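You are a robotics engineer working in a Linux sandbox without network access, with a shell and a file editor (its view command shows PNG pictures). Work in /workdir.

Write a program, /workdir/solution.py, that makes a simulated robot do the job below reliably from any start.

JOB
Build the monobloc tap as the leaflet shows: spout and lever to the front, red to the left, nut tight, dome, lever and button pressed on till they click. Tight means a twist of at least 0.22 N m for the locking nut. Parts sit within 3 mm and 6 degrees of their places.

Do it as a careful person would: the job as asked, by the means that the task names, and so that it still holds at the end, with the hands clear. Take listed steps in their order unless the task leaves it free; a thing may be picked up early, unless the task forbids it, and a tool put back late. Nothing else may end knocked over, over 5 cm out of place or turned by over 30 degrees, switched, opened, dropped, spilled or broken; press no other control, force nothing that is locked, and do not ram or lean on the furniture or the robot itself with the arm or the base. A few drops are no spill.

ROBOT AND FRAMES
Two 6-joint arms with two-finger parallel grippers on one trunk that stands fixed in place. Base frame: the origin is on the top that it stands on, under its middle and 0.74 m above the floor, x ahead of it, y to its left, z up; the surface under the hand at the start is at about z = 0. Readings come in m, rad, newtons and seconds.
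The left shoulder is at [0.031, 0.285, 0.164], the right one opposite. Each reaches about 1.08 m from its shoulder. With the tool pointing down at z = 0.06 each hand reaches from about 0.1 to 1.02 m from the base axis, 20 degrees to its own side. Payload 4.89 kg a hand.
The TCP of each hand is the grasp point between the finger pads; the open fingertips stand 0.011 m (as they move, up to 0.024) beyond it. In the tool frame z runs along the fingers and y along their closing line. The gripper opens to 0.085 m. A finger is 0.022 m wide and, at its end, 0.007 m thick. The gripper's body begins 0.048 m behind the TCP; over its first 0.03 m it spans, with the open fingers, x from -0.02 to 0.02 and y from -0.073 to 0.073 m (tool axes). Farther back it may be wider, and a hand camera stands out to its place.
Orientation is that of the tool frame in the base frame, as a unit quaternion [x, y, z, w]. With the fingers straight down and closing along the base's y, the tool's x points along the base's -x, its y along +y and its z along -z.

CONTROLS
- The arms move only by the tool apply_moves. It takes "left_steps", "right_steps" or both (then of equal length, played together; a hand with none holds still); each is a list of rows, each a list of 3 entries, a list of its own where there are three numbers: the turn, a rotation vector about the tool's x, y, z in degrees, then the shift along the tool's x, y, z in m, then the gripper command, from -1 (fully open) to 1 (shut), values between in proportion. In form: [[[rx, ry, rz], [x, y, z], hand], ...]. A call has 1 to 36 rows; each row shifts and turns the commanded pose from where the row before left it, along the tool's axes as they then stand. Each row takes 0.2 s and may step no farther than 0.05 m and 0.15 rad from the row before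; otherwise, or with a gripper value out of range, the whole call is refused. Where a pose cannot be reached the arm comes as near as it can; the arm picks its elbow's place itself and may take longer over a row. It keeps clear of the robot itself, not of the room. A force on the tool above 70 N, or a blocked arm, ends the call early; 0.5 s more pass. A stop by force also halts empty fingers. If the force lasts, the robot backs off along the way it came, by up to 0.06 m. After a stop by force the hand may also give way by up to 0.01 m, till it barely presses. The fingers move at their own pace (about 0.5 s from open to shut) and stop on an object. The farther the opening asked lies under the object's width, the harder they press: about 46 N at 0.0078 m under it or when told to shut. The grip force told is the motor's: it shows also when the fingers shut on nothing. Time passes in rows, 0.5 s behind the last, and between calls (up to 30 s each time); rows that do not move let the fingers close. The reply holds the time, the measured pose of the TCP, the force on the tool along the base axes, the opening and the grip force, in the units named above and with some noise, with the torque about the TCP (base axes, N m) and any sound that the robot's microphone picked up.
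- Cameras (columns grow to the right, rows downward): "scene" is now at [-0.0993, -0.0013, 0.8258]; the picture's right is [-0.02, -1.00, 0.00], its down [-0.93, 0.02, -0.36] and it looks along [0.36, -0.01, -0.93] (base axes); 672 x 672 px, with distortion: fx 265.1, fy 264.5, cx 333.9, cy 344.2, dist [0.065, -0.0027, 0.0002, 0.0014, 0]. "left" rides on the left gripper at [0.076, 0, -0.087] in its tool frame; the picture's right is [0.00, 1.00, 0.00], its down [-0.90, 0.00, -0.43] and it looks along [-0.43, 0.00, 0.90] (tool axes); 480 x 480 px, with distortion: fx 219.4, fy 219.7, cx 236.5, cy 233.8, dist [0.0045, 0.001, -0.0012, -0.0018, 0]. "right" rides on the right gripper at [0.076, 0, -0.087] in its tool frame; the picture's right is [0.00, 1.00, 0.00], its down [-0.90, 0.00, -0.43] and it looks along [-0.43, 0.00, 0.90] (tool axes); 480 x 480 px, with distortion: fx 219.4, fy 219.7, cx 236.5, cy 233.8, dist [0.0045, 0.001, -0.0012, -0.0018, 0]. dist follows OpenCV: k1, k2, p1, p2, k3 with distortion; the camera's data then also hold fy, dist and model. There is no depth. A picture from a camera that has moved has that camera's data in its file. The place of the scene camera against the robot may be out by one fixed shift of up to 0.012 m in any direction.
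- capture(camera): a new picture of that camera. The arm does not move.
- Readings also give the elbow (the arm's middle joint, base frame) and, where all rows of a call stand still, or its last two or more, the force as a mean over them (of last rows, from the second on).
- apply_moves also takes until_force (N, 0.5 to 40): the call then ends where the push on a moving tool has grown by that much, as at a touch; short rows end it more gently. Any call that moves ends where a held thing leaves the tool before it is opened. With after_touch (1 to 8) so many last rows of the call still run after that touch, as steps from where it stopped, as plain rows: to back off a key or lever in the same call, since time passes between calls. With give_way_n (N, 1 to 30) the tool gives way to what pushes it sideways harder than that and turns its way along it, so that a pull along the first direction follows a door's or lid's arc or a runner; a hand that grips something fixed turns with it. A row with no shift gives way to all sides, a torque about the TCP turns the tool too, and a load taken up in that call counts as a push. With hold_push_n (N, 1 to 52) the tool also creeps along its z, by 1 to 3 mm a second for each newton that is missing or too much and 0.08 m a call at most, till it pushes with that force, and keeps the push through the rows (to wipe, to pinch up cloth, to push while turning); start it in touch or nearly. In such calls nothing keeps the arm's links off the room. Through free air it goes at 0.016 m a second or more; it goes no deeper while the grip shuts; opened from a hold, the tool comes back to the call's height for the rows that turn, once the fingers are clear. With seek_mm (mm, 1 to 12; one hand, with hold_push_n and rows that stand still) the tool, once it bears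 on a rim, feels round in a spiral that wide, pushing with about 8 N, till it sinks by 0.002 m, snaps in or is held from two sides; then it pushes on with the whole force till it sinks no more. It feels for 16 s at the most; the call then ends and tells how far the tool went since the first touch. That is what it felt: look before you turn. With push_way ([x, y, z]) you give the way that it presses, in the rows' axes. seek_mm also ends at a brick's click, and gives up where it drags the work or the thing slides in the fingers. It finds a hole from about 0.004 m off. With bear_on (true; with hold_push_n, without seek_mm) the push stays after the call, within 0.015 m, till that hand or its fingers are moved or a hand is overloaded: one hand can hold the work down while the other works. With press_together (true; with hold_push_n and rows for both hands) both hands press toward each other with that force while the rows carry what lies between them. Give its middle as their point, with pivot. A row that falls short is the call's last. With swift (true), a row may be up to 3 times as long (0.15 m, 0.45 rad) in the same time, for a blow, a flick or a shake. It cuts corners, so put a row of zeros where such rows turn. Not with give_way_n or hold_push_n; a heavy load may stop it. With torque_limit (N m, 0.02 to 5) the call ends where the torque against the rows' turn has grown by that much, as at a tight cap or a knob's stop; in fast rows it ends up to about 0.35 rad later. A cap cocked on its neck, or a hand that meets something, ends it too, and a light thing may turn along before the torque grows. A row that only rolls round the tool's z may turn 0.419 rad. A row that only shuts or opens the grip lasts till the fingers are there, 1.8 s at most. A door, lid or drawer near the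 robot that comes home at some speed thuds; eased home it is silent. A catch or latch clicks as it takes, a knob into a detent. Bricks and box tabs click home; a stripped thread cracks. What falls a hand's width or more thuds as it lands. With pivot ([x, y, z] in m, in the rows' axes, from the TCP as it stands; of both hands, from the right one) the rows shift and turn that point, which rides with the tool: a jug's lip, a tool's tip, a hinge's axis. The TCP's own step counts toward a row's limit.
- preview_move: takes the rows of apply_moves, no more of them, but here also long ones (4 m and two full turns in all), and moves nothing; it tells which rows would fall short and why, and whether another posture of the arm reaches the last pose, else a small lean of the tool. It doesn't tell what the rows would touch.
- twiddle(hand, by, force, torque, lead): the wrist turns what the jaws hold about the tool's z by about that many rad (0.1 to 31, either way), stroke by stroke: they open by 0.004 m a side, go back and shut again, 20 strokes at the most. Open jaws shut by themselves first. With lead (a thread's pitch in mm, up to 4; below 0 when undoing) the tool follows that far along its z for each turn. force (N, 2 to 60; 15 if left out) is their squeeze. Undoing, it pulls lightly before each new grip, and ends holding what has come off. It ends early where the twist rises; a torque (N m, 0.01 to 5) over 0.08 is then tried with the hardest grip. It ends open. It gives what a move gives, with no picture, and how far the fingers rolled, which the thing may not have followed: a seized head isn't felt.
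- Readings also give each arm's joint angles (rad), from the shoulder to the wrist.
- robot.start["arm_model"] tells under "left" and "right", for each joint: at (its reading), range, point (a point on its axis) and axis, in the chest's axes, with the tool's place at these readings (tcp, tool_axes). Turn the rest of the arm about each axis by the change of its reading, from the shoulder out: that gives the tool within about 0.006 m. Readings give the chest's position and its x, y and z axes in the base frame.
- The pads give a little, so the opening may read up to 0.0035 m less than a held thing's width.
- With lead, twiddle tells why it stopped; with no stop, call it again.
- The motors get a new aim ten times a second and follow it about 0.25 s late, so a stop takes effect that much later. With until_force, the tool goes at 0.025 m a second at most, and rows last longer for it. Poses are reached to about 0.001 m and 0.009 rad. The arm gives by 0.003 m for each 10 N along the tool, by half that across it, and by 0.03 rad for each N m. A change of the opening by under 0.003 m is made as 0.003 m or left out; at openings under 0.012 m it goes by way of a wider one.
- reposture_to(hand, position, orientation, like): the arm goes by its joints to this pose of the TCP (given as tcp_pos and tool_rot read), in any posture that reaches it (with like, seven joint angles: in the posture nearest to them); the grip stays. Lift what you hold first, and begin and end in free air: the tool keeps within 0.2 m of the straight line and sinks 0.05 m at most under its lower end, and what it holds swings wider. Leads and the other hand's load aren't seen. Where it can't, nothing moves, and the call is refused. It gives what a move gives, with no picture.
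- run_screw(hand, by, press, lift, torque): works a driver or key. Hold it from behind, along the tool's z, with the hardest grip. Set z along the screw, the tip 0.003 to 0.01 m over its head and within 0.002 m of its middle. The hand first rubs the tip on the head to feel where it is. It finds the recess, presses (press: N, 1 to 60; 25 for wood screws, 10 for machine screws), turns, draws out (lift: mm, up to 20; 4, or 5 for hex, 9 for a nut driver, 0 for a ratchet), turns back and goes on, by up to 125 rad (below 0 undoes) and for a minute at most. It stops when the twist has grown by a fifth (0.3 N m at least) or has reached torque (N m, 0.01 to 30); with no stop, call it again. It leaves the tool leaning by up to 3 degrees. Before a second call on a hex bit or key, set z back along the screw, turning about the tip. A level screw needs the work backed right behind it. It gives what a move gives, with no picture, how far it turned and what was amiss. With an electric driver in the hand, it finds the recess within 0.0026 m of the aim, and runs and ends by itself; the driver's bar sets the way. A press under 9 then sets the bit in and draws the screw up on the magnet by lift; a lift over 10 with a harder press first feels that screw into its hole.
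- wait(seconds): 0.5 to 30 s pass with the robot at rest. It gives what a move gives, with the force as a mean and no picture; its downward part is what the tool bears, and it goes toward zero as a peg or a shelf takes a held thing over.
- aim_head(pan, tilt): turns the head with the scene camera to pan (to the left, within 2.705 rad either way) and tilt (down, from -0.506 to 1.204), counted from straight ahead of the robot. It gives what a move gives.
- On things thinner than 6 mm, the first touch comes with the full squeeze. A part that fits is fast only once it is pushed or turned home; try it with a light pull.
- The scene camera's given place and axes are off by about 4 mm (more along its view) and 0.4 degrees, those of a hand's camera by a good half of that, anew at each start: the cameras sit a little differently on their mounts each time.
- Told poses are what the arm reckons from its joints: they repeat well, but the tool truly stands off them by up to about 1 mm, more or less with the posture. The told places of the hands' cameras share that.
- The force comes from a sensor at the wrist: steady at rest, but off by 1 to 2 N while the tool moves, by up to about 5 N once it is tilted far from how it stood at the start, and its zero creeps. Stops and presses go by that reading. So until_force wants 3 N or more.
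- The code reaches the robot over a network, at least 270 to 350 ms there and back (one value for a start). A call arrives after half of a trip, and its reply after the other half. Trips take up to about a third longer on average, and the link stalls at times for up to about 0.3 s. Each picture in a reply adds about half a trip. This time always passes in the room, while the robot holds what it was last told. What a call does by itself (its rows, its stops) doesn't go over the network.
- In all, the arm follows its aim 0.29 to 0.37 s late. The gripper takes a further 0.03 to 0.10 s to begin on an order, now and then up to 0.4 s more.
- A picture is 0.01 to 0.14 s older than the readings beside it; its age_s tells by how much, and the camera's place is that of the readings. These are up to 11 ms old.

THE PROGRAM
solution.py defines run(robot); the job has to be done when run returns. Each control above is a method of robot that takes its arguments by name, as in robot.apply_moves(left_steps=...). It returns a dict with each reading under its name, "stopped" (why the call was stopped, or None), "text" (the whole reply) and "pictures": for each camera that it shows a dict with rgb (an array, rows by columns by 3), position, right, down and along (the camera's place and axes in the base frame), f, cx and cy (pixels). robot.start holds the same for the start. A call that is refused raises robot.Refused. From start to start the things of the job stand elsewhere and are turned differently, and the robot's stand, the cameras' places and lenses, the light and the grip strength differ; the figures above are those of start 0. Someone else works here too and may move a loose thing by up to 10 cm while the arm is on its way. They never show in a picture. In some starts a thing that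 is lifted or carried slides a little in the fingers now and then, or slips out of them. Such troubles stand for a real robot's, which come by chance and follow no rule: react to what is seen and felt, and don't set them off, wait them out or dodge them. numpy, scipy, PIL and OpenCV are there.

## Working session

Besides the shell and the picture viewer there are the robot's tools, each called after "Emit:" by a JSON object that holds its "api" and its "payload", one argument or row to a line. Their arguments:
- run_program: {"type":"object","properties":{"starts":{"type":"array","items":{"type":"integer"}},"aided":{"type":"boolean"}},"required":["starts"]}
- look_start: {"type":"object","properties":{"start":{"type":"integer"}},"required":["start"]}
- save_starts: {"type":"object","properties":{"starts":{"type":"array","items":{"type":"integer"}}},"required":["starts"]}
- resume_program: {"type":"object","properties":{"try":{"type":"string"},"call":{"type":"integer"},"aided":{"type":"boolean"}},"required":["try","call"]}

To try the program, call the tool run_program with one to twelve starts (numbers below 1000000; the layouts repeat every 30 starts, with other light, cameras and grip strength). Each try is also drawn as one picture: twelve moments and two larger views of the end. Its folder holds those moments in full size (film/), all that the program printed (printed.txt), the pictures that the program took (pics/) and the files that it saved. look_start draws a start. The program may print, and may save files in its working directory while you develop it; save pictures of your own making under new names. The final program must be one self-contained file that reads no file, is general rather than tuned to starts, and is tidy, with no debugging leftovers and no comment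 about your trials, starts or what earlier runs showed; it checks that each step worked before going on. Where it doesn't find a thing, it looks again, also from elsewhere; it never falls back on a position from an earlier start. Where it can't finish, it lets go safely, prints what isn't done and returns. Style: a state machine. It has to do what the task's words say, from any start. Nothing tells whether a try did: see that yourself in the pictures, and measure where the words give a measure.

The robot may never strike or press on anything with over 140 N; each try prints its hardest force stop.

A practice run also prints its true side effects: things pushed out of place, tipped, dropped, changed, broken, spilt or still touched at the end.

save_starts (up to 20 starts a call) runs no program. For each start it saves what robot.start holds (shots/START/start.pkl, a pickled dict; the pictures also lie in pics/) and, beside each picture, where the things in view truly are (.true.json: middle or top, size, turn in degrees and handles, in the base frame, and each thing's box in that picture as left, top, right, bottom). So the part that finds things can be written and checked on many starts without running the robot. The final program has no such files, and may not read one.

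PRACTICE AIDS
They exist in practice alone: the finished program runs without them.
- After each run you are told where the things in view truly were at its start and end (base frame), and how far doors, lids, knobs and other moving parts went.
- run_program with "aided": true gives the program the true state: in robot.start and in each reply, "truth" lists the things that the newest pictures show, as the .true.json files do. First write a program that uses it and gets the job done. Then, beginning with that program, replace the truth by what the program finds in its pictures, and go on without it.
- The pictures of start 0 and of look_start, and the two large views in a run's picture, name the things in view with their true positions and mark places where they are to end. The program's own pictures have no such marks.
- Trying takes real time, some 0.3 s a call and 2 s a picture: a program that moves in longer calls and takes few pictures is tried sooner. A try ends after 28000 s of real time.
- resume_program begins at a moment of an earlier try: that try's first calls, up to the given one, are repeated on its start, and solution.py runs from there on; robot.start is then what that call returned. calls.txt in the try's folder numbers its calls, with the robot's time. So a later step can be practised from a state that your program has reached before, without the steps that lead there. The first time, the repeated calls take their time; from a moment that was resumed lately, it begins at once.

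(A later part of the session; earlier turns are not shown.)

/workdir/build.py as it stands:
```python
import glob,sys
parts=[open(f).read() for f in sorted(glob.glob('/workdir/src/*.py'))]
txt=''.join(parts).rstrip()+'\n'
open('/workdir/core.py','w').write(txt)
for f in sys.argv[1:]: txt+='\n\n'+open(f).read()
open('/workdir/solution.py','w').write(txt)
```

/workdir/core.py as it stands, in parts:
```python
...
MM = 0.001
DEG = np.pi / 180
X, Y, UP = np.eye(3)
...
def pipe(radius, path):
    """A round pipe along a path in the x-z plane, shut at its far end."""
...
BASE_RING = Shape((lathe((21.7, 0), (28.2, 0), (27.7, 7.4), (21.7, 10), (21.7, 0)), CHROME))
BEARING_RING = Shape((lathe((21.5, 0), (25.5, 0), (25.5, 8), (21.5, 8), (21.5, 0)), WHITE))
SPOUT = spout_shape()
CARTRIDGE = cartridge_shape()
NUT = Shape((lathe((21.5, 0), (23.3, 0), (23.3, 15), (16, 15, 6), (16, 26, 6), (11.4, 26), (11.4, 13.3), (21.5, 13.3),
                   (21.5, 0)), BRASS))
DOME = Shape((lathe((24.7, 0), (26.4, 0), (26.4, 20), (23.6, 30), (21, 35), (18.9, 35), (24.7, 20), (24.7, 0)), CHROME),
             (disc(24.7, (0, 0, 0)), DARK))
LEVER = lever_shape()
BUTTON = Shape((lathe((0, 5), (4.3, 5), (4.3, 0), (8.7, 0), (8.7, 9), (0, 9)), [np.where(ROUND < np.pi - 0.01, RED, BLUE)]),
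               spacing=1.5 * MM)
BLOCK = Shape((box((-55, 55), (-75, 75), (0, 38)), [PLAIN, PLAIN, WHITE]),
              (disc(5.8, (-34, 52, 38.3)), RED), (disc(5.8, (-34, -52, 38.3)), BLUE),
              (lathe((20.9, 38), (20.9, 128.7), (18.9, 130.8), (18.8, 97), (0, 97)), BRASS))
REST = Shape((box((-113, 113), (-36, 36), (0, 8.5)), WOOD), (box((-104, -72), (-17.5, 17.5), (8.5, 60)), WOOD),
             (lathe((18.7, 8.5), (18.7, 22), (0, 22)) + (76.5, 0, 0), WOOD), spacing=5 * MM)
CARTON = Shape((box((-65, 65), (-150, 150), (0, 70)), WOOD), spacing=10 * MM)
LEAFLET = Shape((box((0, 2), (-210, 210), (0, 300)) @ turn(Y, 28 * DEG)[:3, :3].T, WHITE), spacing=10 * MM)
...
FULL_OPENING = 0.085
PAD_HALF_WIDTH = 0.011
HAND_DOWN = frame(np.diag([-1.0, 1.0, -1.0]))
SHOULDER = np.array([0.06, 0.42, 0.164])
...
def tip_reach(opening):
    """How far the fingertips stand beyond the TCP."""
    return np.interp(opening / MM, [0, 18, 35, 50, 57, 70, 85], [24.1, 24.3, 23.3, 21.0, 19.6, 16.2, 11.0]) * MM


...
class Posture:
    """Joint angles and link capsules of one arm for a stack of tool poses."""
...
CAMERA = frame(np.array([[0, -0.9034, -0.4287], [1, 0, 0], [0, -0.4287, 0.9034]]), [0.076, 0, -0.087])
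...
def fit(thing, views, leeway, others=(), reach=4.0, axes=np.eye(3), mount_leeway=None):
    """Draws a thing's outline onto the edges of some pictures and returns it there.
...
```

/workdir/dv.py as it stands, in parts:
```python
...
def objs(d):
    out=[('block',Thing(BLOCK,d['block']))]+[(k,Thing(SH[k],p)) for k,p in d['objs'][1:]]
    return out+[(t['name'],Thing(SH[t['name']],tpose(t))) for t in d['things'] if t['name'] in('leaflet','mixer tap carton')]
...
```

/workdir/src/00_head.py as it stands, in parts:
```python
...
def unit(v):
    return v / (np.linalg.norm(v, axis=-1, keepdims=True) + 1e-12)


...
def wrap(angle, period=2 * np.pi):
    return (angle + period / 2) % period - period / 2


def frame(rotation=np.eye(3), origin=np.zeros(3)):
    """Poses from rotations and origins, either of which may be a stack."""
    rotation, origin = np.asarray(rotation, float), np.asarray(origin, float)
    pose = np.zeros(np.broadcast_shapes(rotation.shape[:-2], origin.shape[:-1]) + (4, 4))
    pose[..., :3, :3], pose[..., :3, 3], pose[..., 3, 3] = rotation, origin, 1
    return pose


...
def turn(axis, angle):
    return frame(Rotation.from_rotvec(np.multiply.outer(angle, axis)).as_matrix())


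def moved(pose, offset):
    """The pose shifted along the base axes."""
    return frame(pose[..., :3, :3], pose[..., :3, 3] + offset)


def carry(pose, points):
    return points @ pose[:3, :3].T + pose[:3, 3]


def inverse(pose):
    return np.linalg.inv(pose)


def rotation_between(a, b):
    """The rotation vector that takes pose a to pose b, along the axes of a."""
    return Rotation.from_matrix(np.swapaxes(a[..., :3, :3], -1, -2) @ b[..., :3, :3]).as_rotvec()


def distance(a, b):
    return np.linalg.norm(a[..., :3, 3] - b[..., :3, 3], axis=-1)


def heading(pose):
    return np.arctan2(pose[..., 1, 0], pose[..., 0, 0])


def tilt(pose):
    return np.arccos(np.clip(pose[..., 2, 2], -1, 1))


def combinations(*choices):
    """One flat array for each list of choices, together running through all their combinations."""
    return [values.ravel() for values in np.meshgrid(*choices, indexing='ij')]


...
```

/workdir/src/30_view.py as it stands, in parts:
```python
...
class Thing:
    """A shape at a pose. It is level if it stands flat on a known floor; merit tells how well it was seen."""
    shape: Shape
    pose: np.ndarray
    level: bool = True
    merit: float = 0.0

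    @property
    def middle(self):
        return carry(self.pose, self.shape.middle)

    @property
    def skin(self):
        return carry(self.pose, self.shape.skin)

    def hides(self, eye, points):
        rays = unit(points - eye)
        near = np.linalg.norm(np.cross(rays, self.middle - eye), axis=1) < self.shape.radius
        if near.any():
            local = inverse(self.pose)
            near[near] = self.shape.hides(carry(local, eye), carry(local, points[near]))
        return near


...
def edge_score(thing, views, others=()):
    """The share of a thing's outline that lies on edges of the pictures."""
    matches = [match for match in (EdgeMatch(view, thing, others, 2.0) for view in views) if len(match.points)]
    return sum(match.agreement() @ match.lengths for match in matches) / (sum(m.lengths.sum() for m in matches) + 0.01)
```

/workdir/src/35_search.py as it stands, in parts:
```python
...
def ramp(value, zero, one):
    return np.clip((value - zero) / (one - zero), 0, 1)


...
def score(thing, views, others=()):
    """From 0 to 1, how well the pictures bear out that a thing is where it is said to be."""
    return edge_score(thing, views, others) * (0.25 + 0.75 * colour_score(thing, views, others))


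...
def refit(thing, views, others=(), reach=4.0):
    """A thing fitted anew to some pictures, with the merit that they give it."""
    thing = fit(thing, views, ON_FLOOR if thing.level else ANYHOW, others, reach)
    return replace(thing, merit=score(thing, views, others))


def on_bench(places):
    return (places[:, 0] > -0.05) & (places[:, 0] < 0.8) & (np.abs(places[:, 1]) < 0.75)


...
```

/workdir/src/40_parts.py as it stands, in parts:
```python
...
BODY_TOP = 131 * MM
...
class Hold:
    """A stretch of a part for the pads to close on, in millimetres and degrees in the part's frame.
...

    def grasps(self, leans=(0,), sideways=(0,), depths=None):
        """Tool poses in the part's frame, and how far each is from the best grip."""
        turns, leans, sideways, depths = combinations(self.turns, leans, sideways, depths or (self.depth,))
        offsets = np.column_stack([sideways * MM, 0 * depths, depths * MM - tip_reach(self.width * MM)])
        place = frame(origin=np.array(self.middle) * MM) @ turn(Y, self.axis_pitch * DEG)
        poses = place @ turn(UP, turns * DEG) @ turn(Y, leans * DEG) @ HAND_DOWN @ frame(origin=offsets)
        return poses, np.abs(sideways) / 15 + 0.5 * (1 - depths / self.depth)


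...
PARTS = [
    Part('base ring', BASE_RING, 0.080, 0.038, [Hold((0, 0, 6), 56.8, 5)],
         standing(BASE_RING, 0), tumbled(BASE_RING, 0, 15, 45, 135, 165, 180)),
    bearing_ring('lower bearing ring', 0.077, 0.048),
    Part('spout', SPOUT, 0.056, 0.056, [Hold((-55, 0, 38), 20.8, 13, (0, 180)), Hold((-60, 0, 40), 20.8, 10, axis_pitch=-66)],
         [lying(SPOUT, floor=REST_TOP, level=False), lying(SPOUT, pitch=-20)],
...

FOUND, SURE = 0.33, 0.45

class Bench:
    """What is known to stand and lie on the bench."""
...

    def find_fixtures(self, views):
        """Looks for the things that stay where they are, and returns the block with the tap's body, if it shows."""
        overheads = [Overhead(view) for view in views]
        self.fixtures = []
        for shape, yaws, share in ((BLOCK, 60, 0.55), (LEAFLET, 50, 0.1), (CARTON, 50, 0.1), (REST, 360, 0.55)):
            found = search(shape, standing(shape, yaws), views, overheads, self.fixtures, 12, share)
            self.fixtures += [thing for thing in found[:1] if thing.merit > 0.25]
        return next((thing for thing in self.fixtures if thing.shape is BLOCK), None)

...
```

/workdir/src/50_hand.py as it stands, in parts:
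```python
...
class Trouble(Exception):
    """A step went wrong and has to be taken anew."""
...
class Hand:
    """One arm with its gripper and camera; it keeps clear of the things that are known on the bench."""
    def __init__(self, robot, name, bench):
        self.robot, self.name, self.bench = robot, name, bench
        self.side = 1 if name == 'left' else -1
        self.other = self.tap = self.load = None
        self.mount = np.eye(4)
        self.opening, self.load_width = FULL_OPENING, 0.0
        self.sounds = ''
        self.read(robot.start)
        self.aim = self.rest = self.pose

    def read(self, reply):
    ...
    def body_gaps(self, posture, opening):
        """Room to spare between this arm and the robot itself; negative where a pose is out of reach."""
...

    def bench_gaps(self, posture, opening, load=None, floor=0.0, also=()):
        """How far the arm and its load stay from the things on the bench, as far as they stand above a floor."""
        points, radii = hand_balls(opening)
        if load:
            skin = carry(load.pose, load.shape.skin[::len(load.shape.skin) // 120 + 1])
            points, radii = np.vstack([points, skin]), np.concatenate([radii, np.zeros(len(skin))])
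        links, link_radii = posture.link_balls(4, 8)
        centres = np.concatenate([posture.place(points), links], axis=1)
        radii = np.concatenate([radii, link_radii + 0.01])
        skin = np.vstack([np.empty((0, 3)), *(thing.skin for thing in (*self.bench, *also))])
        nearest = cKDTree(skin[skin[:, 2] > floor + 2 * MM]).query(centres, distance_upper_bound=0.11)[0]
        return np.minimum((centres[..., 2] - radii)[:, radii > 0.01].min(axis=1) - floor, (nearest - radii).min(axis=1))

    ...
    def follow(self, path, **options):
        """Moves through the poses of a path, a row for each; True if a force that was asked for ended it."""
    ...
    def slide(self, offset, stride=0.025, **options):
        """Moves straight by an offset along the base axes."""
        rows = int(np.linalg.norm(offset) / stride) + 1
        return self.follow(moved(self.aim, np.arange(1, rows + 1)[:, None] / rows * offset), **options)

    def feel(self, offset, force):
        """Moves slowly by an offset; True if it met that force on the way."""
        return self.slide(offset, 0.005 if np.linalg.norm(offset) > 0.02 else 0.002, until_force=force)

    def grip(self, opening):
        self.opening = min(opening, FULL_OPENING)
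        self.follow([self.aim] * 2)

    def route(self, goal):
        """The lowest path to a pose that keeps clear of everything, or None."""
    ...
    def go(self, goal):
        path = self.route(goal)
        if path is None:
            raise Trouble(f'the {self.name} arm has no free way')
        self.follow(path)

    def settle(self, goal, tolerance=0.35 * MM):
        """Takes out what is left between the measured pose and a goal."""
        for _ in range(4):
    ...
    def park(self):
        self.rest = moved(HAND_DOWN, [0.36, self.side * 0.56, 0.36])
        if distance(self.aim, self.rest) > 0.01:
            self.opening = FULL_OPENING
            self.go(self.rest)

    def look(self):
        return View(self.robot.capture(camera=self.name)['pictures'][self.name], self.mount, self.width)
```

```bash
cd /workdir && python3 - <<'E'
def sub(f,a,b,n=1):
    s=open(f).read(); assert s.count(a)>=1,(f,a); open(f,'w').write(s.replace(a,b))
f='/workdir/src/50_hand.py'
sub(f,'load=None, floor=0.0, also=()):','load=None, things=None, floor=0.0):')
sub(f,"for thing in (*self.bench, *also))])","for thing in (self.bench if things is None else things))])")
sub(f,'''        self.follow(path)

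''','''        self.follow(path)
        self.aim = frame(self.aim[:3, :3], self.pose[:3, 3])

''')
sub(f,'''        self.other = self.tap = self.load = None
''','''        self.easy_yaw = -self.side * 35 * DEG
        self.other = self.tap = self.load = None
''')
sub('/workdir/src/40_parts.py','''    def grasps(self,''','''    @property
    def opening(self):
        return min(self.width * MM + 14 * MM, FULL_OPENING)

    def tip_height(self, poses):
        """The height of the fingertips' lowest corner at some tool poses."""
        x, y, z = np.moveaxis(poses[..., 2, :3], -1, 0)
        return (poses[..., 2, 3] + z * tip_reach(self.width * MM)
                - np.abs(x) * PAD_HALF_WIDTH - np.abs(y) * (self.opening / 2 + 4 * MM))

    def grasps(self,''')
E
cat > src/55_plan.py <<'E'
# ---------------------------------------------------------------- choosing a grasp

LOOK_HEIGHT = 0.11


@dataclass
class Plan:
    """How to take a part: grasp is the tool's pose in its frame, and spin its yaw on the tap.

    Without a spin the part can't go to the tap from this grasp, and is first set down where it can.
    """
    hand: Hand
    hold: Hold
    grasp: np.ndarray
    spin: float = None


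def taking_costs(hand, hold, thing, picks):
    """How awkward it is to come down to some tool poses round a thing; infinite where it can't be done."""
    floor = thing.skin[:, 2].min()
    others = [other for other in hand.bench if other is not thing]
    way = Posture(hand.side, np.concatenate([moved(picks, UP * height) for height in (0, 0.02, 0.05, LOOK_HEIGHT)]))
    end = Posture(hand.side, picks)
    body, room, own = (gaps.reshape(4, -1).min(axis=0) for gaps in (
        hand.body_gaps(way, hold.opening), hand.bench_gaps(way, hold.opening, things=others, floor=floor),
        hand.bench_gaps(way, hold.opening, things=[thing], floor=floor)))
    closing = hand.bench_gaps(end, (hold.width + 7) * MM, things=[thing], floor=floor)
    possible = (body > 0) & (room > 3 * MM) & (own > 3 * MM) & (closing > MM) & (hold.tip_height(picks) > floor + 0.3 * MM)
    costs = (2 * ramp(room, 0.015, 0) + ramp(body, 0.03, 0) + 0.1 * np.abs(end.roll)
             + np.linalg.norm(picks[:, :3, 3] - SHOULDER * [1, hand.side, 1], axis=1))
    return np.where(possible, costs, np.inf)


def fitting_plans(hand, part, thing):
    """(cost, plan) for the grasps that can take a part straight to the tap."""
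    hold = part.holds[0]
    grasps = hold.grasps()[0]
    yaws = heading(grasps @ HAND_DOWN)
    spins = 0 * yaws if part.keyed else hand.easy_yaw - yaws
    picks = thing.pose @ grasps
    costs = taking_costs(hand, hold, thing, picks) + np.where(picks[:, 2, 2] < -0.6, 0, np.inf)
    beside = [other for other in hand.bench if other is not thing and other.shape is not BLOCK and other not in hand.bench.built]
    for height in (part.snug, 0.21):
        posture = Posture(hand.side, moved(hand.tap, UP * height) @ turn(UP, spins) @ grasps)
        free = (hand.body_gaps(posture, hold.opening) > 0) & (hand.bench_gaps(posture, hold.opening, things=beside) > 0.008)
        costs = np.where(free, costs, np.inf)
    axis_behind_fingers = inverse(grasps)[:, 0, 3] < -0.02
    costs = costs + 0.3 * np.abs(wrap(yaws + spins - hand.easy_yaw)) + 4 * axis_behind_fingers
    return [(cost, Plan(hand, hold, grasp, spin)) for cost, grasp, spin in zip(costs, grasps, spins) if cost < np.inf]


def righted(shape, hold, grasps, rest):
    """Tool poses that stand a held part over the origin, tipped by rest at the most, and how far it has to drop there."""
    up = grasps[:, 2, :3]
    angles = np.maximum(np.arccos(np.clip(-up[:, 2], -1, 1)) - rest, 0)
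    tools = HAND_DOWN @ frame(Rotation.from_rotvec(unit(np.cross(UP, up) + 1e-6 * Y) * angles[:, None]).as_matrix())
    held = tools @ inverse(grasps)
    bottom = (held[:, 2, :3] @ shape.spots.T).min(axis=1) + held[:, 2, 3]
    lowest = np.minimum(bottom, hold.tip_height(tools) - MM)
    middle = held[:, :2, :3] @ shape.middle + held[:, :2, 3]
    return moved(tools, -np.column_stack([middle, lowest])), bottom - lowest


def set_down_pose(hand, shape, hold, grasp, rest, near, without=None):
    """A tool pose that sets a held part down on a free spot of the mat near a place, or None."""
    others = [other for other in hand.bench if other is not without]
    spots = np.column_stack(combinations(np.arange(0.16, 0.53, 0.03), np.arange(-0.45, 0.46, 0.03), [0.0]))
    room = cKDTree(np.vstack([other.skin for other in others]) * [1, 1, 0]).query(spots)[0] - shape.radius
    handy = np.hypot(spots[:, 0] - SHOULDER[0], SHOULDER[1] - np.abs(spots[:, 1])) > 0.31
    costs = np.linalg.norm(spots - near, axis=1) + 0.5 * ramp(room, 0.07, 0.02)
    spots = spots[np.argsort(np.where(handy & (room > 0.02), costs, np.inf))[:40:2]]
    spot, yaw = combinations(range(len(spots)), np.arange(-180, 180, 30) * DEG)
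    poses = moved(turn(UP, yaw) @ righted(shape, hold, grasp[None], rest)[0], spots[spot])
    load, free = Thing(shape, inverse(grasp)), True
    for height in (0, 0.05):
        posture = Posture(hand.side, moved(poses, UP * height))
        free = free & (hand.body_gaps(posture, hold.opening) > 0.005) & (
            hand.bench_gaps(posture, hold.opening, load, others) > 0.008)
    costs = np.where(free, 0.1 * spot + 0.3 * np.abs(posture.roll - Posture(hand.side, hand.aim).roll), np.inf)
    return poses[costs.argmin()] if free.any() else None


def moving_plans(hand, part, thing, rest):
    """(cost, plan) for the grasps from which a part can be set down elsewhere, tipped by rest at the most."""
    plans, floor = [], thing.skin[:, 2].min()
    for hold in part.holds:
        grasps, costs = hold.grasps(range(-180, 180, 10), (0, -4, 4, -7.5, 7.5), (hold.depth, hold.depth / 2 + 1, 3))
        picks = thing.pose @ grasps
        keep = (picks[:, 2, 2] < -0.4) & (hold.tip_height(picks) > floor + 0.3 * MM) & Posture(hand.side, picks).reachable
        if keep.any():
            grasps, costs, picks = grasps[keep], costs[keep], picks[keep]
            places, drops = righted(part.shape, hold, grasps, rest)
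            clear = hand.bench_gaps(Posture(hand.side, moved(places, [0.5, 0, 0])), hold.opening, things=[]) > 0.008
            costs = costs + 1.5 * ((np.pi - tilt(picks)) ** 2 + (np.pi - tilt(places)) ** 2) + 200 * drops
            usable = np.flatnonzero(clear & (drops < 5 * MM) & (hand.body_gaps(Posture(hand.side, picks), hold.opening) > 0))
            best = usable[np.argsort(costs[usable])[:200]]
            if len(best):
                costs = costs[best] + taking_costs(hand, hold, thing, picks[best])
                plans += [(cost, Plan(hand, hold, grasp)) for cost, grasp in zip(costs, grasps[best]) if cost < np.inf]
    return plans


def rests(pose):
    """The tilts at which a part may be set down for a gain, the best first."""
    return np.arange(0, max(tilt(pose) - 35 * DEG, DEG), 20 * DEG)


def choose_plan(hands, part, thing):
    """The best way to take a part, or None."""
    def first_possible(plans, rest=None):
        for _, plan in sorted(plans, key=lambda entry: entry[0])[:12]:
            if rest is not None and set_down_pose(plan.hand, part.shape, plan.hold, plan.grasp, rest, thing.middle, thing) is None:
                continue
            if plan.hand.route(moved(thing.pose @ plan.grasp, UP * LOOK_HEIGHT)) is not None:
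                return plan
        return None

    plan = first_possible([entry for hand in hands for entry in fitting_plans(hand, part, thing)])
    for rest in rests(thing.pose):
        plan = plan or first_possible([entry for hand in hands for entry in moving_plans(hand, part, thing, rest)], rest)
    return plan


def look_pose(hand, place, range_, unlike=None):
    """A tool pose from which the hand's camera sees a place from above, by a ray unlike a given one; or None."""
    yaw, pitch, off_centre = combinations(*(np.array(angles) * DEG for angles in (
        range(-150, 181, 30), (0, 12, 25, -12), (0, 12, 25))))
    tools = turn(UP, yaw) @ turn(Y, pitch) @ HAND_DOWN
    rays = (tools @ turn(Y, off_centre - 25 * DEG))[:, :3, 2]
    tools = moved(tools, place - range_ * rays - tools[:, :3, :3] @ CAMERA[:3, 3])
    posture = Posture(hand.side, tools)
    eyes = (tools @ CAMERA)[:, :3, 3]
    free = ((hand.body_gaps(posture, FULL_OPENING) > 0) & (hand.bench_gaps(posture, FULL_OPENING) > 0.025)
            & (tools[:, 2, 3] > 0.13) & (rays[:, 2] < -0.8))
    costs = 0.3 * np.abs(posture.roll - Posture(hand.side, hand.aim).roll) + np.abs(pitch) + off_centre / 2
    if unlike is not None:
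        costs = costs + 20 * np.maximum(rays @ unlike - 0.8, 0)
    for best in np.flatnonzero(free)[np.argsort(costs[free])][:10]:
        if not any(thing.hides(eyes[best], place[None])[0] for thing in hand.bench.fixtures) and hand.route(tools[best]) is not None:
            return tools[best]
    return None


E
cat > src/60_job.py <<'E'
# ---------------------------------------------------------------- the job

SURVEY_SPOTS = ((0.47, 0.24), (0.26, 0.19))
BLOCK_LEEWAY = np.array([10 * MM, 10 * MM, 0, 0, 0, 5 * DEG])
MOUNT_LEEWAY = np.array([2 * MM] * 3 + [0.25 * DEG] * 3)
TROUBLES_A_PART = 8
NUT_TORQUE = 0.32


class Job:
    """A state machine: each state is a method that does one step and returns the state to go on with."""

    def __init__(self, robot):
        self.robot, self.bench = robot, Bench()
        left, right = self.hands = [Hand(robot, name, self.bench) for name in ('left', 'right')]
        left.other, right.other = right, left
        self.hand = left
        self.todo = list(PARTS)
        self.plan = None
        self.last_seen = np.array([0.3, 0.0, 0.0])
        self.fallen = False
        self.troubles = 0
        self.survey_views = []

    def run(self):
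        state = self.survey
        while state:
            try:
                state = state()
            except (Trouble, self.robot.Refused) as trouble:
                print(f'{self.part.name if self.todo else "last check"}: {trouble}')
                self.troubles += 1
                self.fallen |= isinstance(trouble, Slip)
                state = self.recover if self.troubles < TROUBLES_A_PART else self.give_up

    # ---- helpers

    @property
    def part(self):
        return self.todo[0]

    @property
    def target(self):
        """Where the part at hand is believed to lie, or None."""
        return min((thing for thing in self.bench.loose if thing.shape is self.part.shape),
                   key=lambda thing: np.linalg.norm(thing.middle - self.last_seen), default=None)

    @property
    def height(self):
        """The height of the held part's origin."""
        return (self.hand.pose @ self.hand.load.pose)[2, 3]

    def tool_at(self, height):
        """The tool pose that holds the part on the tap's axis at a height."""
        return moved(self.hand.tap, UP * height) @ turn(UP, self.plan.spin) @ inverse(self.hand.load.pose)

    def tap_top(self):
        return max([BODY_TOP] + [thing.skin[:, 2].max() for thing in self.bench.built if thing.shape is not SPOUT])

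    def use(self, hand):
        """Makes a hand the working one, with the other out of its way."""
        if hand is not self.hand:
            self.hand.park()
            self.hand = hand
        return hand

    def scan(self, views):
        self.bench.scan(views, self.todo, self.part if self.fallen else None)

    def look_at(self, place, range_, unlike=None):
        """A picture of a place by the hand that suits it best, or None."""
        for hand in sorted(self.hands, key=lambda hand: -hand.side * place[1] - 0.15 * (hand is self.hand)):
            pose = look_pose(hand, place, range_, unlike)
            if pose is not None:
                self.use(hand).opening = FULL_OPENING
                hand.go(pose)
                return hand.look()
        return None

    def let_go(self):
        self.hand.load = None
        self.hand.grip(self.plan.hold.opening)

    def inspect_load(self):
        """Looks whether the part has slid in the fingers, and notes how it sits now."""
        hand = self.hand
        view, axes = hand.look(), hand.pose[:3, :3]
        held = Thing(hand.load.shape, hand.pose @ hand.load.pose)
        self.note('inspect', view, held)

    def note(self, *a):
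        pass

    # ---- states: getting to know the bench

    def survey(self):
        """Looks over the bench with both hands and finds the things that stand on it."""
        for hand in self.hands:
            hand.park()
        self.survey_views = []
        for hand in self.hands:
            self.use(hand)
            for x, y in SURVEY_SPOTS:
                hand.go(moved(HAND_DOWN, [x + 0.015 * self.troubles, hand.side * (y - 0.04 * self.troubles), 0.31]))
                self.survey_views.append((hand, hand.look()))
        if self.bench.find_fixtures([view for _, view in self.survey_views]) is None:
            raise Trouble("the tap's body doesn't show")
        return self.calibrate

    def calibrate(self):
        """Views the tap's body from three sides with each hand, to fix its place and the camera's seat on that hand."""
        for hand in self.hands[::-1]:
            self.use(hand)
            block, views = self.bench.fixtures[0], []
            for yaw in hand.easy_yaw + np.array([-80, 80, 0]) * hand.side * DEG:
                hand.go(moved(turn(UP, yaw) @ HAND_DOWN, block.pose[:3, 3] + 0.2 * UP))
                views.append(hand.look())
            for reach in (8, 4, 2):
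                block = fit(block, views, BLOCK_LEEWAY, reach=reach, mount_leeway=MOUNT_LEEWAY)
            self.note('calibrated', block, edge_score(block, views))
            if edge_score(block, views) < 0.45:
                raise Trouble("the tap's body isn't seen clearly")
            hand.mount, hand.tap = inverse(views[0].told) @ views[0].pose, block.pose
            self.bench.fixtures[0] = block
        for hand, view in self.survey_views:
            view.pose = view.told @ hand.mount
        self.scan([view for _, view in self.survey_views])
        self.troubles = 0
        return self.approach

    def locate(self):
        """Looks for the part, beginning where it was last seen, and makes sure of it from two sides."""
        spots = np.column_stack(combinations((0.14, 0.32, 0.5), (-0.48, -0.24, 0, 0.24, 0.48), [0.0]))
        spots = sorted(spots, key=lambda spot: np.linalg.norm(spot - self.last_seen))
        for spot in (self.last_seen * [1, 1, 0], *spots):
            view = self.look_at(spot, 0.32 + 0.01 * self.troubles)
            if view:
                self.scan([view])
            if self.target:
                place = self.target.middle
                first = self.look_at(place, 0.25) or view
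                second = first and self.look_at(place, 0.25, unit(place - first.eye))
                self.scan([view for view in (first, second) if view])
                if self.target and self.target.merit > SURE:
                    self.fallen = False
                    return self.approach
                self.bench.loose = [thing for thing in self.bench.loose if thing is not self.target]
        self.fallen = True
        raise Trouble("it doesn't show anywhere")

    # ---- states: handling a part

    def approach(self):
        """Brings a hand over the part and looks whether it still lies there."""
        if not self.target:
            return self.locate
        self.last_seen = self.target.middle
        plan = self.plan = choose_plan(self.hands, self.part, self.target)
        if plan is None:
            self.bench.loose.remove(self.target)
            raise Trouble('no hand can take it where it lies')
        pick = self.target.pose @ plan.grasp
        self.use(plan.hand).opening = plan.hold.opening
        self.hand.go(moved(pick, UP * LOOK_HEIGHT))
        self.scan([self.hand.look()])
        if not self.target or self.target.merit < SURE:
            return self.locate
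        now = self.target.pose @ plan.grasp
        if distance(pick, now) > 0.006 or np.linalg.norm(rotation_between(pick, now)) > 12 * DEG:
            return self.approach
        if taking_costs(self.hand, plan.hold, self.target, now[None])[0] == np.inf:
            return self.approach
        return self.take

    def take(self):
        """Comes down round the part, looks once more, grips it and lifts it."""
        hand, plan, before = self.hand, self.plan, self.target
        hand.settle(moved(before.pose @ plan.grasp, UP * LOOK_HEIGHT), 1.5 * MM)
        if hand.feel(-UP * (LOOK_HEIGHT - MM), 7):
            raise Trouble('the fingers met something on the way down')
        thing = refit(before, [hand.look()], [other for other in self.bench if other is not before], reach=6)
        self.note('take', before, thing)
        if thing.merit < FOUND or np.linalg.norm(thing.middle - before.middle) > 6 * MM:
            hand.slide(UP * LOOK_HEIGHT)
            self.scan([hand.look()])
            return self.approach
        pick = thing.pose @ plan.grasp
        hand.settle(pick)
        hand.grip(max(plan.hold.width - 9, 0) * MM)
        if abs(hand.width / MM - plan.hold.width + 1) > 3:
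            hand.grip(plan.hold.opening)
            raise Trouble("the fingers didn't close on it")
        off_centre = (inverse(hand.pose) @ pick)[:3, 3] * [1, 0, 1]
        hand.load, hand.load_width = Thing(thing.shape, moved(inverse(plan.grasp), off_centre)), hand.width
        self.bench.loose.remove(before)
        self.inspect_load()
        hand.slide(UP * 0.02, 0.01)
        return self.set_down if plan.spin is None else self.bring

    def set_down(self):
        """Sets the part down on a free spot, as upright as the hand can, to take it anew from there."""
        hand = self.hand
        shape, grasp = hand.load.shape, inverse(hand.load.pose)
        for rest in np.arange(0, 181, 20) * DEG:
            pose = set_down_pose(hand, shape, self.plan.hold, grasp, rest, hand.pose[:3, 3] * [1, 1, 0])
            if pose is not None and hand.route(moved(pose, UP * 0.02)) is not None:
                break
        else:
            raise Trouble('there is no free spot for it')
        hand.go(moved(pose, UP * 0.02))
        hand.feel(-UP * 0.022, 5)
        thing = Thing(shape, hand.pose @ hand.load.pose)
        self.let_go()
        hand.slide(UP * LOOK_HEIGHT)
        self.last_seen, self.fallen = thing.middle, rest > 0
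        self.scan([hand.look()])
        return self.locate if self.fallen else self.approach

    def bring(self):
        """Carries the part over the tap and lines it up with the axis."""
        hover = self.tap_top() + 0.012
        self.hand.go(self.tool_at(hover))
        self.inspect_load()
        self.hand.settle(self.tool_at(hover))
        self.hand.sounds = ''
        return self.insert

    def insert(self):
        """Lowers the part onto the tap, feeling for the way where it meets a rim."""
        hand, part = self.hand, self.part
        beyond = 0 if part.snug > part.seat + 0.02 else 3 * MM
        for _ in range(3):
            touched = hand.feel(UP * (part.snug - beyond - self.height), 5)
            self.note('felt', touched, self.height)
            if not touched or self.height < part.snug + 2 * MM:
                return self.screw if part.screws else self.click if part.crown else self.release
            hand.follow([hand.aim] * 3, hold_push_n=8, seek_mm=5, push_way=(-hand.pose[2, :3]).tolist())
            self.note('sought', self.height)
            if self.height < part.snug + 2 * MM:
                return self.screw if part.screws else self.click if part.crown else self.release
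        raise Trouble("it doesn't go down")

    def screw(self):
        """Turns the nut down till it is tight."""
        hand, start = self.hand, self.height
        load, hand.load = hand.load, None
        for _ in range(3):
            reply = self.robot.twiddle(hand=hand.name, by=24, force=25, torque=NUT_TORQUE, lead=1.5)
            hand.read(reply)
            hand.aim = hand.pose
            self.note('twiddled', start, (hand.pose @ load.pose)[2, 3], reply['fingers rolled'])
            if 'torque asked' in hand.stop:
                return self.release
        raise Trouble("it doesn't come tight")

    def click(self):
        """Pushes the part home, first in the grip and then from above with the fingertips."""
        hand, part = self.hand, self.part
        if 'snap' not in hand.sounds:
            hand.follow([hand.aim] * 6, hold_push_n=16)
            self.note('pushed', self.height, hand.sounds)
        self.let_go()
        if 'snap' not in hand.sounds:
            hand.slide(UP * (part.snug + part.crown + 0.012 + tip_reach(0) - hand.pose[2, 3]))
            hand.grip(part.press_opening)
            upright = hand.tap @ turn(UP, heading(hand.pose @ HAND_DOWN)) @ HAND_DOWN
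            hand.settle(moved(upright, UP * hand.pose[2, 3]))
            hand.feel(-UP * 0.019, 5)
            for push in (28, 40, 52):
                if 'snap' not in hand.sounds:
                    hand.follow([hand.aim] * 8, hold_push_n=push)
                    self.note('pressed', push, hand.pose[2, 3] - tip_reach(hand.width) - part.crown, hand.sounds)
        return self.check

    def release(self):
        self.let_go()
        return self.check

    def check(self):
        """Draws the hand back and looks whether the part sits where it belongs."""
        hand, part = self.hand, self.part
        thing = Thing(part.shape, moved(hand.tap, UP * part.seat))
        top = max(self.tap_top(), thing.skin[:, 2].max() + 0.01)
        hand.slide(UP * (top + 0.045 - hand.pose[2, 3]))
        hand.grip(FULL_OPENING)
        self.note('check', hand.look(), thing)
        self.bench.built.append(thing)
        self.todo.pop(0)
        self.troubles, self.fallen = 0, False
        return self.approach if self.todo else self.finish

    # ---- states: ending and getting out of trouble

    def recover(self):
        """Gets the hand clear after a trouble and takes the step up again."""
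        hand = self.hand
        if not all(hand.tap is not None for hand in self.hands):
            return self.survey
        hand.slide(UP * max(0.24 - hand.pose[2, 3], 0.001))
        return self.set_down if hand.load else self.locate

    def finish(self):
        self.hand.park()
        print('The tap is built.')

    def give_up(self):
        print('Not done: ' + ', '.join(part.name for part in self.todo))


def run(robot):
    Job(robot).run()
E
cat > dev/spy.py <<'E'
import builtins as _b, time as _t, pickle as _pk, traceback as _tb
_SH={'chrome base ring':BASE_RING,'bearing ring':BEARING_RING,'swivel spout':SPOUT,'tap cartridge':CARTRIDGE,'locking nut':NUT,'chrome dome':DOME,'tap lever':LEVER,'red and blue button':BUTTON,'spout rest':REST,'mixer tap carton':CARTON,'leaflet':LEAFLET,'block':BLOCK}
_NM={v:k for k,v in _SH.items()}
_log=open('log.txt','w'); _ev=[]; _st={'n':0,'pic':0,'t':0,'truth':[]}
def _w(*a): _b.print(*a,file=_log,flush=True)
def print(*a): _b.print('[%d]'%_st['n'],*a); _w('PRINT',*a)
def _f(x):
    if isinstance(x,Thing): return '%s(%s y%.1f t%.1f m%.2f%s)'%(_NM[x.shape].split()[-1] if x.shape is not BASE_RING else 'base',' '.join('%.1f'%v for v in x.middle/MM),heading(x.pose)/DEG,tilt(x.pose)/DEG,x.merit,'' if x.level else ' L')
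    if isinstance(x,View): return 'pic%d'%x.n
    if isinstance(x,(float,np.floating)): return '%.4f'%x
    if isinstance(x,np.ndarray) and x.ndim==1: return '['+' '.join('%.4f'%v for v in x)+']'
    if isinstance(x,(list,tuple)): return '['+' '.join(map(_f,x))+']'
    return str(x)
def _p(x):
    if isinstance(x,Thing): return ('thing',_NM[x.shape],x.pose,x.level,x.merit)
    if isinstance(x,View): return ('view',x.n,x.pose,x.op)
    if isinstance(x,(list,tuple)): return [_p(y) for y in x]
    return x
def _truth(shape): return ' '.join('TRUE(%s y%.0f t%.0f)'%(' '.join('%.0f'%(v/MM) for v in t['centre']),wrap(t['yaw']+90,360),t.get('tilt',0)) for t in _st['truth'] if _SH.get(t['name']) is shape)
class _Spy:
    def __init__(s,r): s.r=r; s.start=r.start; s.Refused=r.Refused
    def __getattr__(s,k):
        def call(**kw):
            _st['n']+=1
            try: o=getattr(s.r,k)(**kw)
            except s.Refused as e: _w('  #%d %s REFUSED %s'%(_st['n'],k,e)); raise
            if k=='capture':
                _st['pic']+=1
                if 'truth' in o: _st['truth']=o['truth']
            elif k!='preview_move':
                h=kw.get('hand') or ('left' if 'left_steps' in kw else 'right'); rows=kw.get(h+'_steps',[])
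                _w('  #%d t%.0f %s %s%d %s -> %s F%s T%s w%.1f %s %s'%(_st['n'],o['time_s'],'' if k=='apply_moves' else k,h[0],len(rows),{a:b for a,b in kw.items() if 'steps' not in a and a not in('hand','push_way')} or '',
                   ' '.join('%.1f'%(v/MM) for v in o[h+'_tcp_pos']),np.round(o[h+'_force'],1).tolist(),np.round(o[h+'_wrist_torque'],2).tolist(),o[h+'_gripper_width']/MM,o.get('heard') or '',(o.get('stopped') or '')[:90]))
            return o
        return call
def _note(self,label,*a):
    _w(label.upper(),*map(_f,a),_truth(self.part.shape) if self.todo else '')
    _ev.append((label,self.part.name if self.todo else '',_st['pic'],_p(a),_p(list(self.bench)),self.hand.pose,self.hand.mount,_st['truth']))
    _pk.dump(_ev,open('events.pkl','wb'))
Job.note=_note
_look=Hand.look
def _lk(self):
    v=_look(self); v.n=_st['pic']; v.op=self.width; return v
Hand.look=_lk
_scan=Job.scan
def _sc(self,views):
    t=_t.process_time(); _scan(self,views); self.note('scan',views,self.bench.loose,round(_t.process_time()-t,1))
Job.scan=_sc
def _wrap(name):
    f=getattr(Job,name)
    def g(self):
        _w('== %s %s #%d cpu%.0f'%(name,self.part.name if self.todo else '',_st['n'],_t.process_time())); return f(self)
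    setattr(Job,name,g)
for _n in 'survey calibrate locate approach take set_down bring insert screw click release check recover finish give_up align push_down'.split():
    if hasattr(Job,_n): _wrap(_n)
def run(robot):
    try: Job(_Spy(robot)).run()
    except Exception: _w(_tb.format_exc()); raise
E
sed -i 's/^exec(open.*$/exec(open("\/workdir\/dev\/collect.py").read().split("def look_pose")[0])/' dv.py
python3 build.py dev/spy.py && cat > dev/tplan.py <<'E'
import sys; sys.path.insert(0,'/workdir')
from dv import *
class R:
    def __init__(s,st): s.start=st
    def preview_move(s,**k): return {}
D=pickle.load(open('set2.pkl','rb'))
for run,d in D.items():
    st=pickle.load(open('shots/%s/start.pkl'%run.split('start')[1],'rb'))
    job=Job(R(st)); O=objs(d)
    job.bench.fixtures=[o for k,o in O if o.shape in(BLOCK,LEAFLET,CARTON,REST)]
    job.bench.loose=[o for k,o in O if o.shape not in(BLOCK,LEAFLET,CARTON,REST)]
    for h in job.hands:
        h.tap=d['block']; h.rest=h.aim=h.pose=moved(HAND_DOWN,[0.36,h.side*0.56,0.36])
    s=run[9:]
    while job.todo:
        t=job.target; t0=time.time()
        if t:
            p=choose_plan(job.hands,job.part,t)
            s+=' | %s %s'%(job.part.name.split()[-1][:4],'NONE' if p is None else '%s%s %.0f/%.0f'%(p.hand.name[0],'' if p.spin is not None else ' MOVE',heading(t.pose@p.grasp@HAND_DOWN)/DEG,180-tilt(t.pose@p.grasp)/DEG))+(' %.1fs'%(time.time()-t0) if time.time()-t0>1 else '')
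            job.bench.loose.remove(t)
        job.bench.built.append(Thing(job.part.shape,moved(d['block'],UP*job.part.seat))); job.todo.pop(0)
    print(s)
E
python3 dev/tplan.py
```

```text
start0 | ring l 13/0 | ring l -60/0 | spou l 180/0 | ring l -34/0 | cart r MOVE 94/10 4.1s | nut l -32/0 | dome l -10/0 | leve r 24/0 | butt r MOVE -148/30 1.3s
start1 | ring l -4/0 | ring r 40/0 | spou r 170/0 | ring l MOVE -64/20 1.5s | cart l -117/0 | nut l -83/0 | dome l 12/0 | leve r 142/0 | butt r MOVE 12/10 1.2s
start3 | ring l -1/0 | ring r 12/0 | spou r -62/19 | ring l -4/0 | cart l -73/0 | nut l 18/0 | dome l MOVE 0/10 2.4s | leve r -26/0 | butt r 122/0
start10 | ring l -16/0 | ring l -8/0 | spou r 179/0 | ring l MOVE 39/20 | cart l 6/0 | nut l 23/0 | dome l 13/0 | leve r -7/0 | butt r -53/0
start12 | ring l MOVE 143/30 | ring l -27/0 | spou r 169/0 | ring r 109/0 | cart r MOVE 69/10 4.8s | nut l -60/0 | dome l MOVE 7/20 2.0s | leve r 97/0 | butt r MOVE 27/10 1.6s
start15 | ring l MOVE -35/10 1.3s | ring r 19/0 | spou r 141/0 | ring l -39/0 | cart r MOVE 85/10 5.1s | nut l -23/0 | dome l 1/0 | leve r 15/0 | butt r MOVE 21/20 2.1s
start18 | ring r 31/0 | ring r -1/0 | spou r -169/0 | ring l MOVE -28/10 | cart r 131/0 | nut l -34/0 | dome l -25/0 | leve r -119/0 | butt r MOVE -169/30 1.2s
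start21 | ring l MOVE -89/20 1.3s | ring r 29/0 | spou r 168/0 | ring l MOVE -52/10 1.8s | cart l 15/0 | nut l 6/0 | dome l MOVE -41/20 2.6s | leve r 178/0 | butt r MOVE 62/30 1.7s
start27 | ring r 46/0 | ring l -33/0 | spou r 159/0 | ring l MOVE -90/30 | cart l 12/0 | nut l -47/0 | dome l -10/0 | leve r MOVE 36/10 3.6s | butt r MOVE -15/20 1.9s
start29 | ring l -53/0 | ring l -31/0 | spou r -163/0 | ring l MOVE 9/10 | cart r -22/0 | nut l -36/0 | dome l -10/0 | leve r -35/0 | butt r MOVE 33/20 1.5s
start5 | ring l -19/0 | ring l -51/0 | spou r -139/19 | ring l -11/0 | cart l -117/0 | nut l 6/0 | dome l 15/0 | leve r 26/0 | butt r -168/0
```

```bash
cd /workdir
cat > /tmp/a.py <<'E'
exec(open('/workdir/dev/tplan.py').read().split('for run,d')[0])
for run,name in (('runs/016_start0','cartridge'),('runs/017_start12','cartridge'),('runs/016_start3','dome'),('runs/017_start27','lever'),('runs/016_start1','button')):
    d=D[run]; st=pickle.load(open('shots/%s/start.pkl'%run.split('start')[1],'rb'))
    job=Job(R(st)); O=objs(d)
    job.bench.fixtures=[o for k,o in O if o.shape in(BLOCK,LEAFLET,CARTON,REST)]
    part=[p for p in PARTS if p.name==name][0]
    job.bench.loose=[o for k,o in O if o.shape is part.shape]; t=job.bench.loose[0]
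    for h in job.hands:
        h.tap=d['block']; h.rest=h.aim=h.pose=moved(HAND_DOWN,[0.36,h.side*0.56,0.36])
    hold=part.holds[0]; picks=(t.pose@hold.grasps()[0])[::max(1,len(hold.turns)//6)]
    print(run,name,t.middle.round(3))
    for h in job.hands:
        P=Posture(h.side,picks)
        print(' ',h.name,'body',(h.body_gaps(P,hold.opening)/MM).round(),'room',(h.bench_gaps(P,hold.opening,things=job.bench.fixtures)/MM).round(),'own',(h.bench_gaps(P,hold.opening,things=[t])/MM).round(1),'cost',taking_costs(h,hold,t,picks).round(1),'fold',P.joints[:1,2].round(2))
E
python3 /tmp/a.py
```

```text
runs/016_start0 cartridge [ 0.209 -0.15   0.033]
  left body [-37.  -7.   1.  -7.] room [75. 60. 75. 75.] own [4. 4. 4. 4.] cost [inf inf 1.6 inf] fold [1.83]
  right body [65. 65. 65. 65.] room [75. 60. 75. 75.] own [4. 4. 4. 4.] cost [0.4 0.6 0.5 0.4] fold [2.57]
runs/017_start12 cartridge [0.201 0.    0.033]
  left body [65. 65. 65. 65.] room [16.  8. 16.  8.] own [4. 4. 4. 4.] cost [0.5 1.5 0.7 1.4] fold [2.24]
  right body [65. 65. 65. 65.] room [16.  8. 16.  8.] own [4. 4. 4. 4.] cost [0.6 1.4 0.6 1.6] fold [2.24]
runs/016_start3 dome [0.296 0.39  0.018]
  left body [  -10.   -10.   -10.   -10.   -10. -1000.] room [36. 36. 36. 36. 36. 36.] own [6.5 6.6 6.5 6.5 6.6 6.5] cost [inf inf inf inf inf inf] fold [2.8]
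  right body [-31. -31. -64. -31. -31. -31.] room [36. 36. 36. 36. 36. 36.] own [6.5 6.6 6.5 6.5 6.6 6.5] cost [inf inf inf inf inf inf] fold [0.87]
runs/017_start27 lever [ 0.525 -0.47   0.018]
  left body [-1000. -1000.] room [  2. -15.] own [7.1 7.1] cost [inf inf] fold [0.]
  right body [65. 65.] room [  2. -15.] own [7.1 7.1] cost [inf inf] fold [2.19]
runs/016_start1 button [ 0.274 -0.327  0.005]
  left body [-55. -60. -56. -55. -75. -69.] room [27. 27. 27. 27. 27. 27.] own [6.8 6.8 6.8 6.8 6.8 6.8] cost [inf inf inf inf inf inf] fold [1.21]
  right body [-1000. -1000. -1000. -1000. -1000. -1000.] room [27. 27. 27. 27. 27. 27.] own [6.8 6.8 6.8 6.8 6.8 6.8] cost [inf inf inf inf inf inf] fold [2.81]
```

```bash
cd /workdir && python3 - <<'E'
def sub(f,a,b,n=1):
    s=open(f).read(); assert s.count(a)>=1,(f,a); open(f,'w').write(s.replace(a,b))
sub('src/35_search.py','''def on_bench(places):''','''def likeliest(shape, poses, views, others=()):
    """The shape at that one of some poses which the pictures bear out best."""
    things = [Thing(shape, pose) for pose in poses]
    return max((replace(thing, merit=score(thing, views, others)) for thing in things), key=lambda thing: thing.merit)


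def on_bench(places):''')
sub('src/40_parts.py','''FOUND, SURE''','''SWIVEL_HOLD = Hold((-125, 0, 69), 20.8, 9, (0, 180))
FOUND, SURE''')
sub('src/40_parts.py','''    def find_fixtures(''','''    @property
    def spout(self):
        """The spout, once it is on the tap."""
        return next((thing for thing in self.built if thing.shape is SPOUT), None)

    def find_fixtures(''')
f='src/60_job.py'
sub(f,'''    def let_go(self):''','''    def look_at_spout(self):
        """Looks which way the fitted spout points, and returns its yaw on the tap."""
        spout = self.bench.spout
        view = self.look_at(spout.middle + 0.04 * UP, 0.24)
        if view is None:
            raise Trouble("the spout can't be seen")
        seat = moved(self.hand.tap, UP * spout.pose[2, 3])
        others = [thing for thing in self.bench if thing is not spout]
        seen = likeliest(SPOUT, seat @ turn(UP, np.arange(-100, 101, 2) * DEG), [view], others)
        seen = refit(seen, [view], others)
        self.note('spout', view, seen)
        if seen.merit < FOUND:
            raise Trouble("the spout doesn't show on the tap")
        yaw = heading(inverse(seat) @ seen.pose)
        spout.pose = seat @ turn(UP, yaw)
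        return yaw

    def swivel(self, start, goal):
        """Takes the fitted spout by its pipe and turns it from one yaw to another."""
        spout, grasps = self.bench.spout, SWIVEL_HOLD.grasps()[0]
        yaws, ways = np.linspace(start, goal, int(abs(goal - start) / (3 * DEG)) + 2), []
        for hand, grasp in itertools.product(self.hands, grasps):
            path = moved(hand.tap, UP * spout.pose[2, 3]) @ turn(UP, yaws) @ grasp
            posture = Posture(hand.side, path)
            clear = hand.bench_gaps(posture, SWIVEL_HOLD.opening, things=[thing for thing in self.bench if thing is not spout])
            if hand.body_gaps(posture, SWIVEL_HOLD.opening).min() > 0 and clear.min() > 5 * MM and np.ptp(posture.roll) < np.pi:
                ways.append((taking_costs(hand, SWIVEL_HOLD, spout, path[:1])[0] - 0.5 * (hand is self.hand), hand, path))
        cost, hand, path = min(ways, key=lambda way: way[0], default=(np.inf, None, None))
        if cost == np.inf:
            raise Trouble('no hand can swivel the spout')
        self.use(hand).opening = SWIVEL_HOLD.opening
        hand.go(moved(path[0], UP * 0.05))
        hand.settle(moved(path[0], UP * 0.05), MM)
        if hand.feel(-UP * 0.05, 7):
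            raise Trouble('the fingers met something beside the spout')
        hand.grip((SWIVEL_HOLD.width - 4) * MM)
        hand.follow(hand.aim @ inverse(path[0]) @ path[1:], until_force=25)
        hand.grip(SWIVEL_HOLD.opening)
        spout.pose = spout.pose @ turn(UP, goal - start)
        hand.slide(UP * 0.08)

    def let_go(self):''')
sub(f,'''        plan = self.plan = choose_plan(''','''        if self.bench.spout and room_beside(self.target, self.bench.spout) < 0.03:
            return self.uncover
        plan = self.plan = choose_plan(''')
sub(f,'''    def take(self):''','''    def uncover(self):
        """Swivels the fitted spout away from over the part."""
        start = self.look_at_spout()
        seat = self.bench.spout.pose @ turn(UP, -start)

        def worth(yaw):
            spout = Thing(SPOUT, seat @ turn(UP, yaw))
            return (10 * min(room_beside(self.target, spout), 0.07) - 0.01 * abs(yaw)
                    + sum(min(room_beside(thing, spout), 0.04) for thing in self.bench.loose))

        self.swivel(start, max(np.arange(-75, 76, 15) * DEG, key=worth))
        return self.approach

    def take(self):''')
sub(f,'''        return self.approach if self.todo else self.finish
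''','''        return self.approach if self.todo else self.align

    def align(self):
        """Turns the spout to the front, unless it points there."""
        yaw = self.look_at_spout()
        if abs(yaw) < 1.5 * DEG:
            return self.finish
        self.swivel(yaw, 0)
        self.troubles += 1
        return self.align if self.troubles < TROUBLES_A_PART else self.give_up
''')
sub(f,'''        return self.set_down if hand.load else self.locate
''','''        return self.set_down if hand.load else self.locate if self.todo else self.align
''')
sub('src/55_plan.py','''def taking_costs(''','''def room_beside(thing, spout):
    """How far a thing lies from under the spout's pipe."""
    pipe_line = carry(spout.pose, np.outer(np.linspace(0.04, 0.17, 27), -X))
    return cKDTree(thing.skin[:, :2]).query(pipe_line[:, :2])[0].min() - 0.01


def taking_costs(''')
s=open('dev/spy.py').read().replace("align push_down","align uncover push_down"); open('dev/spy.py','w').write(s)
E
python3 build.py dev/spy.py && python3 -c "import solution"; rm -f log.txt
```

```text
(no output)
```

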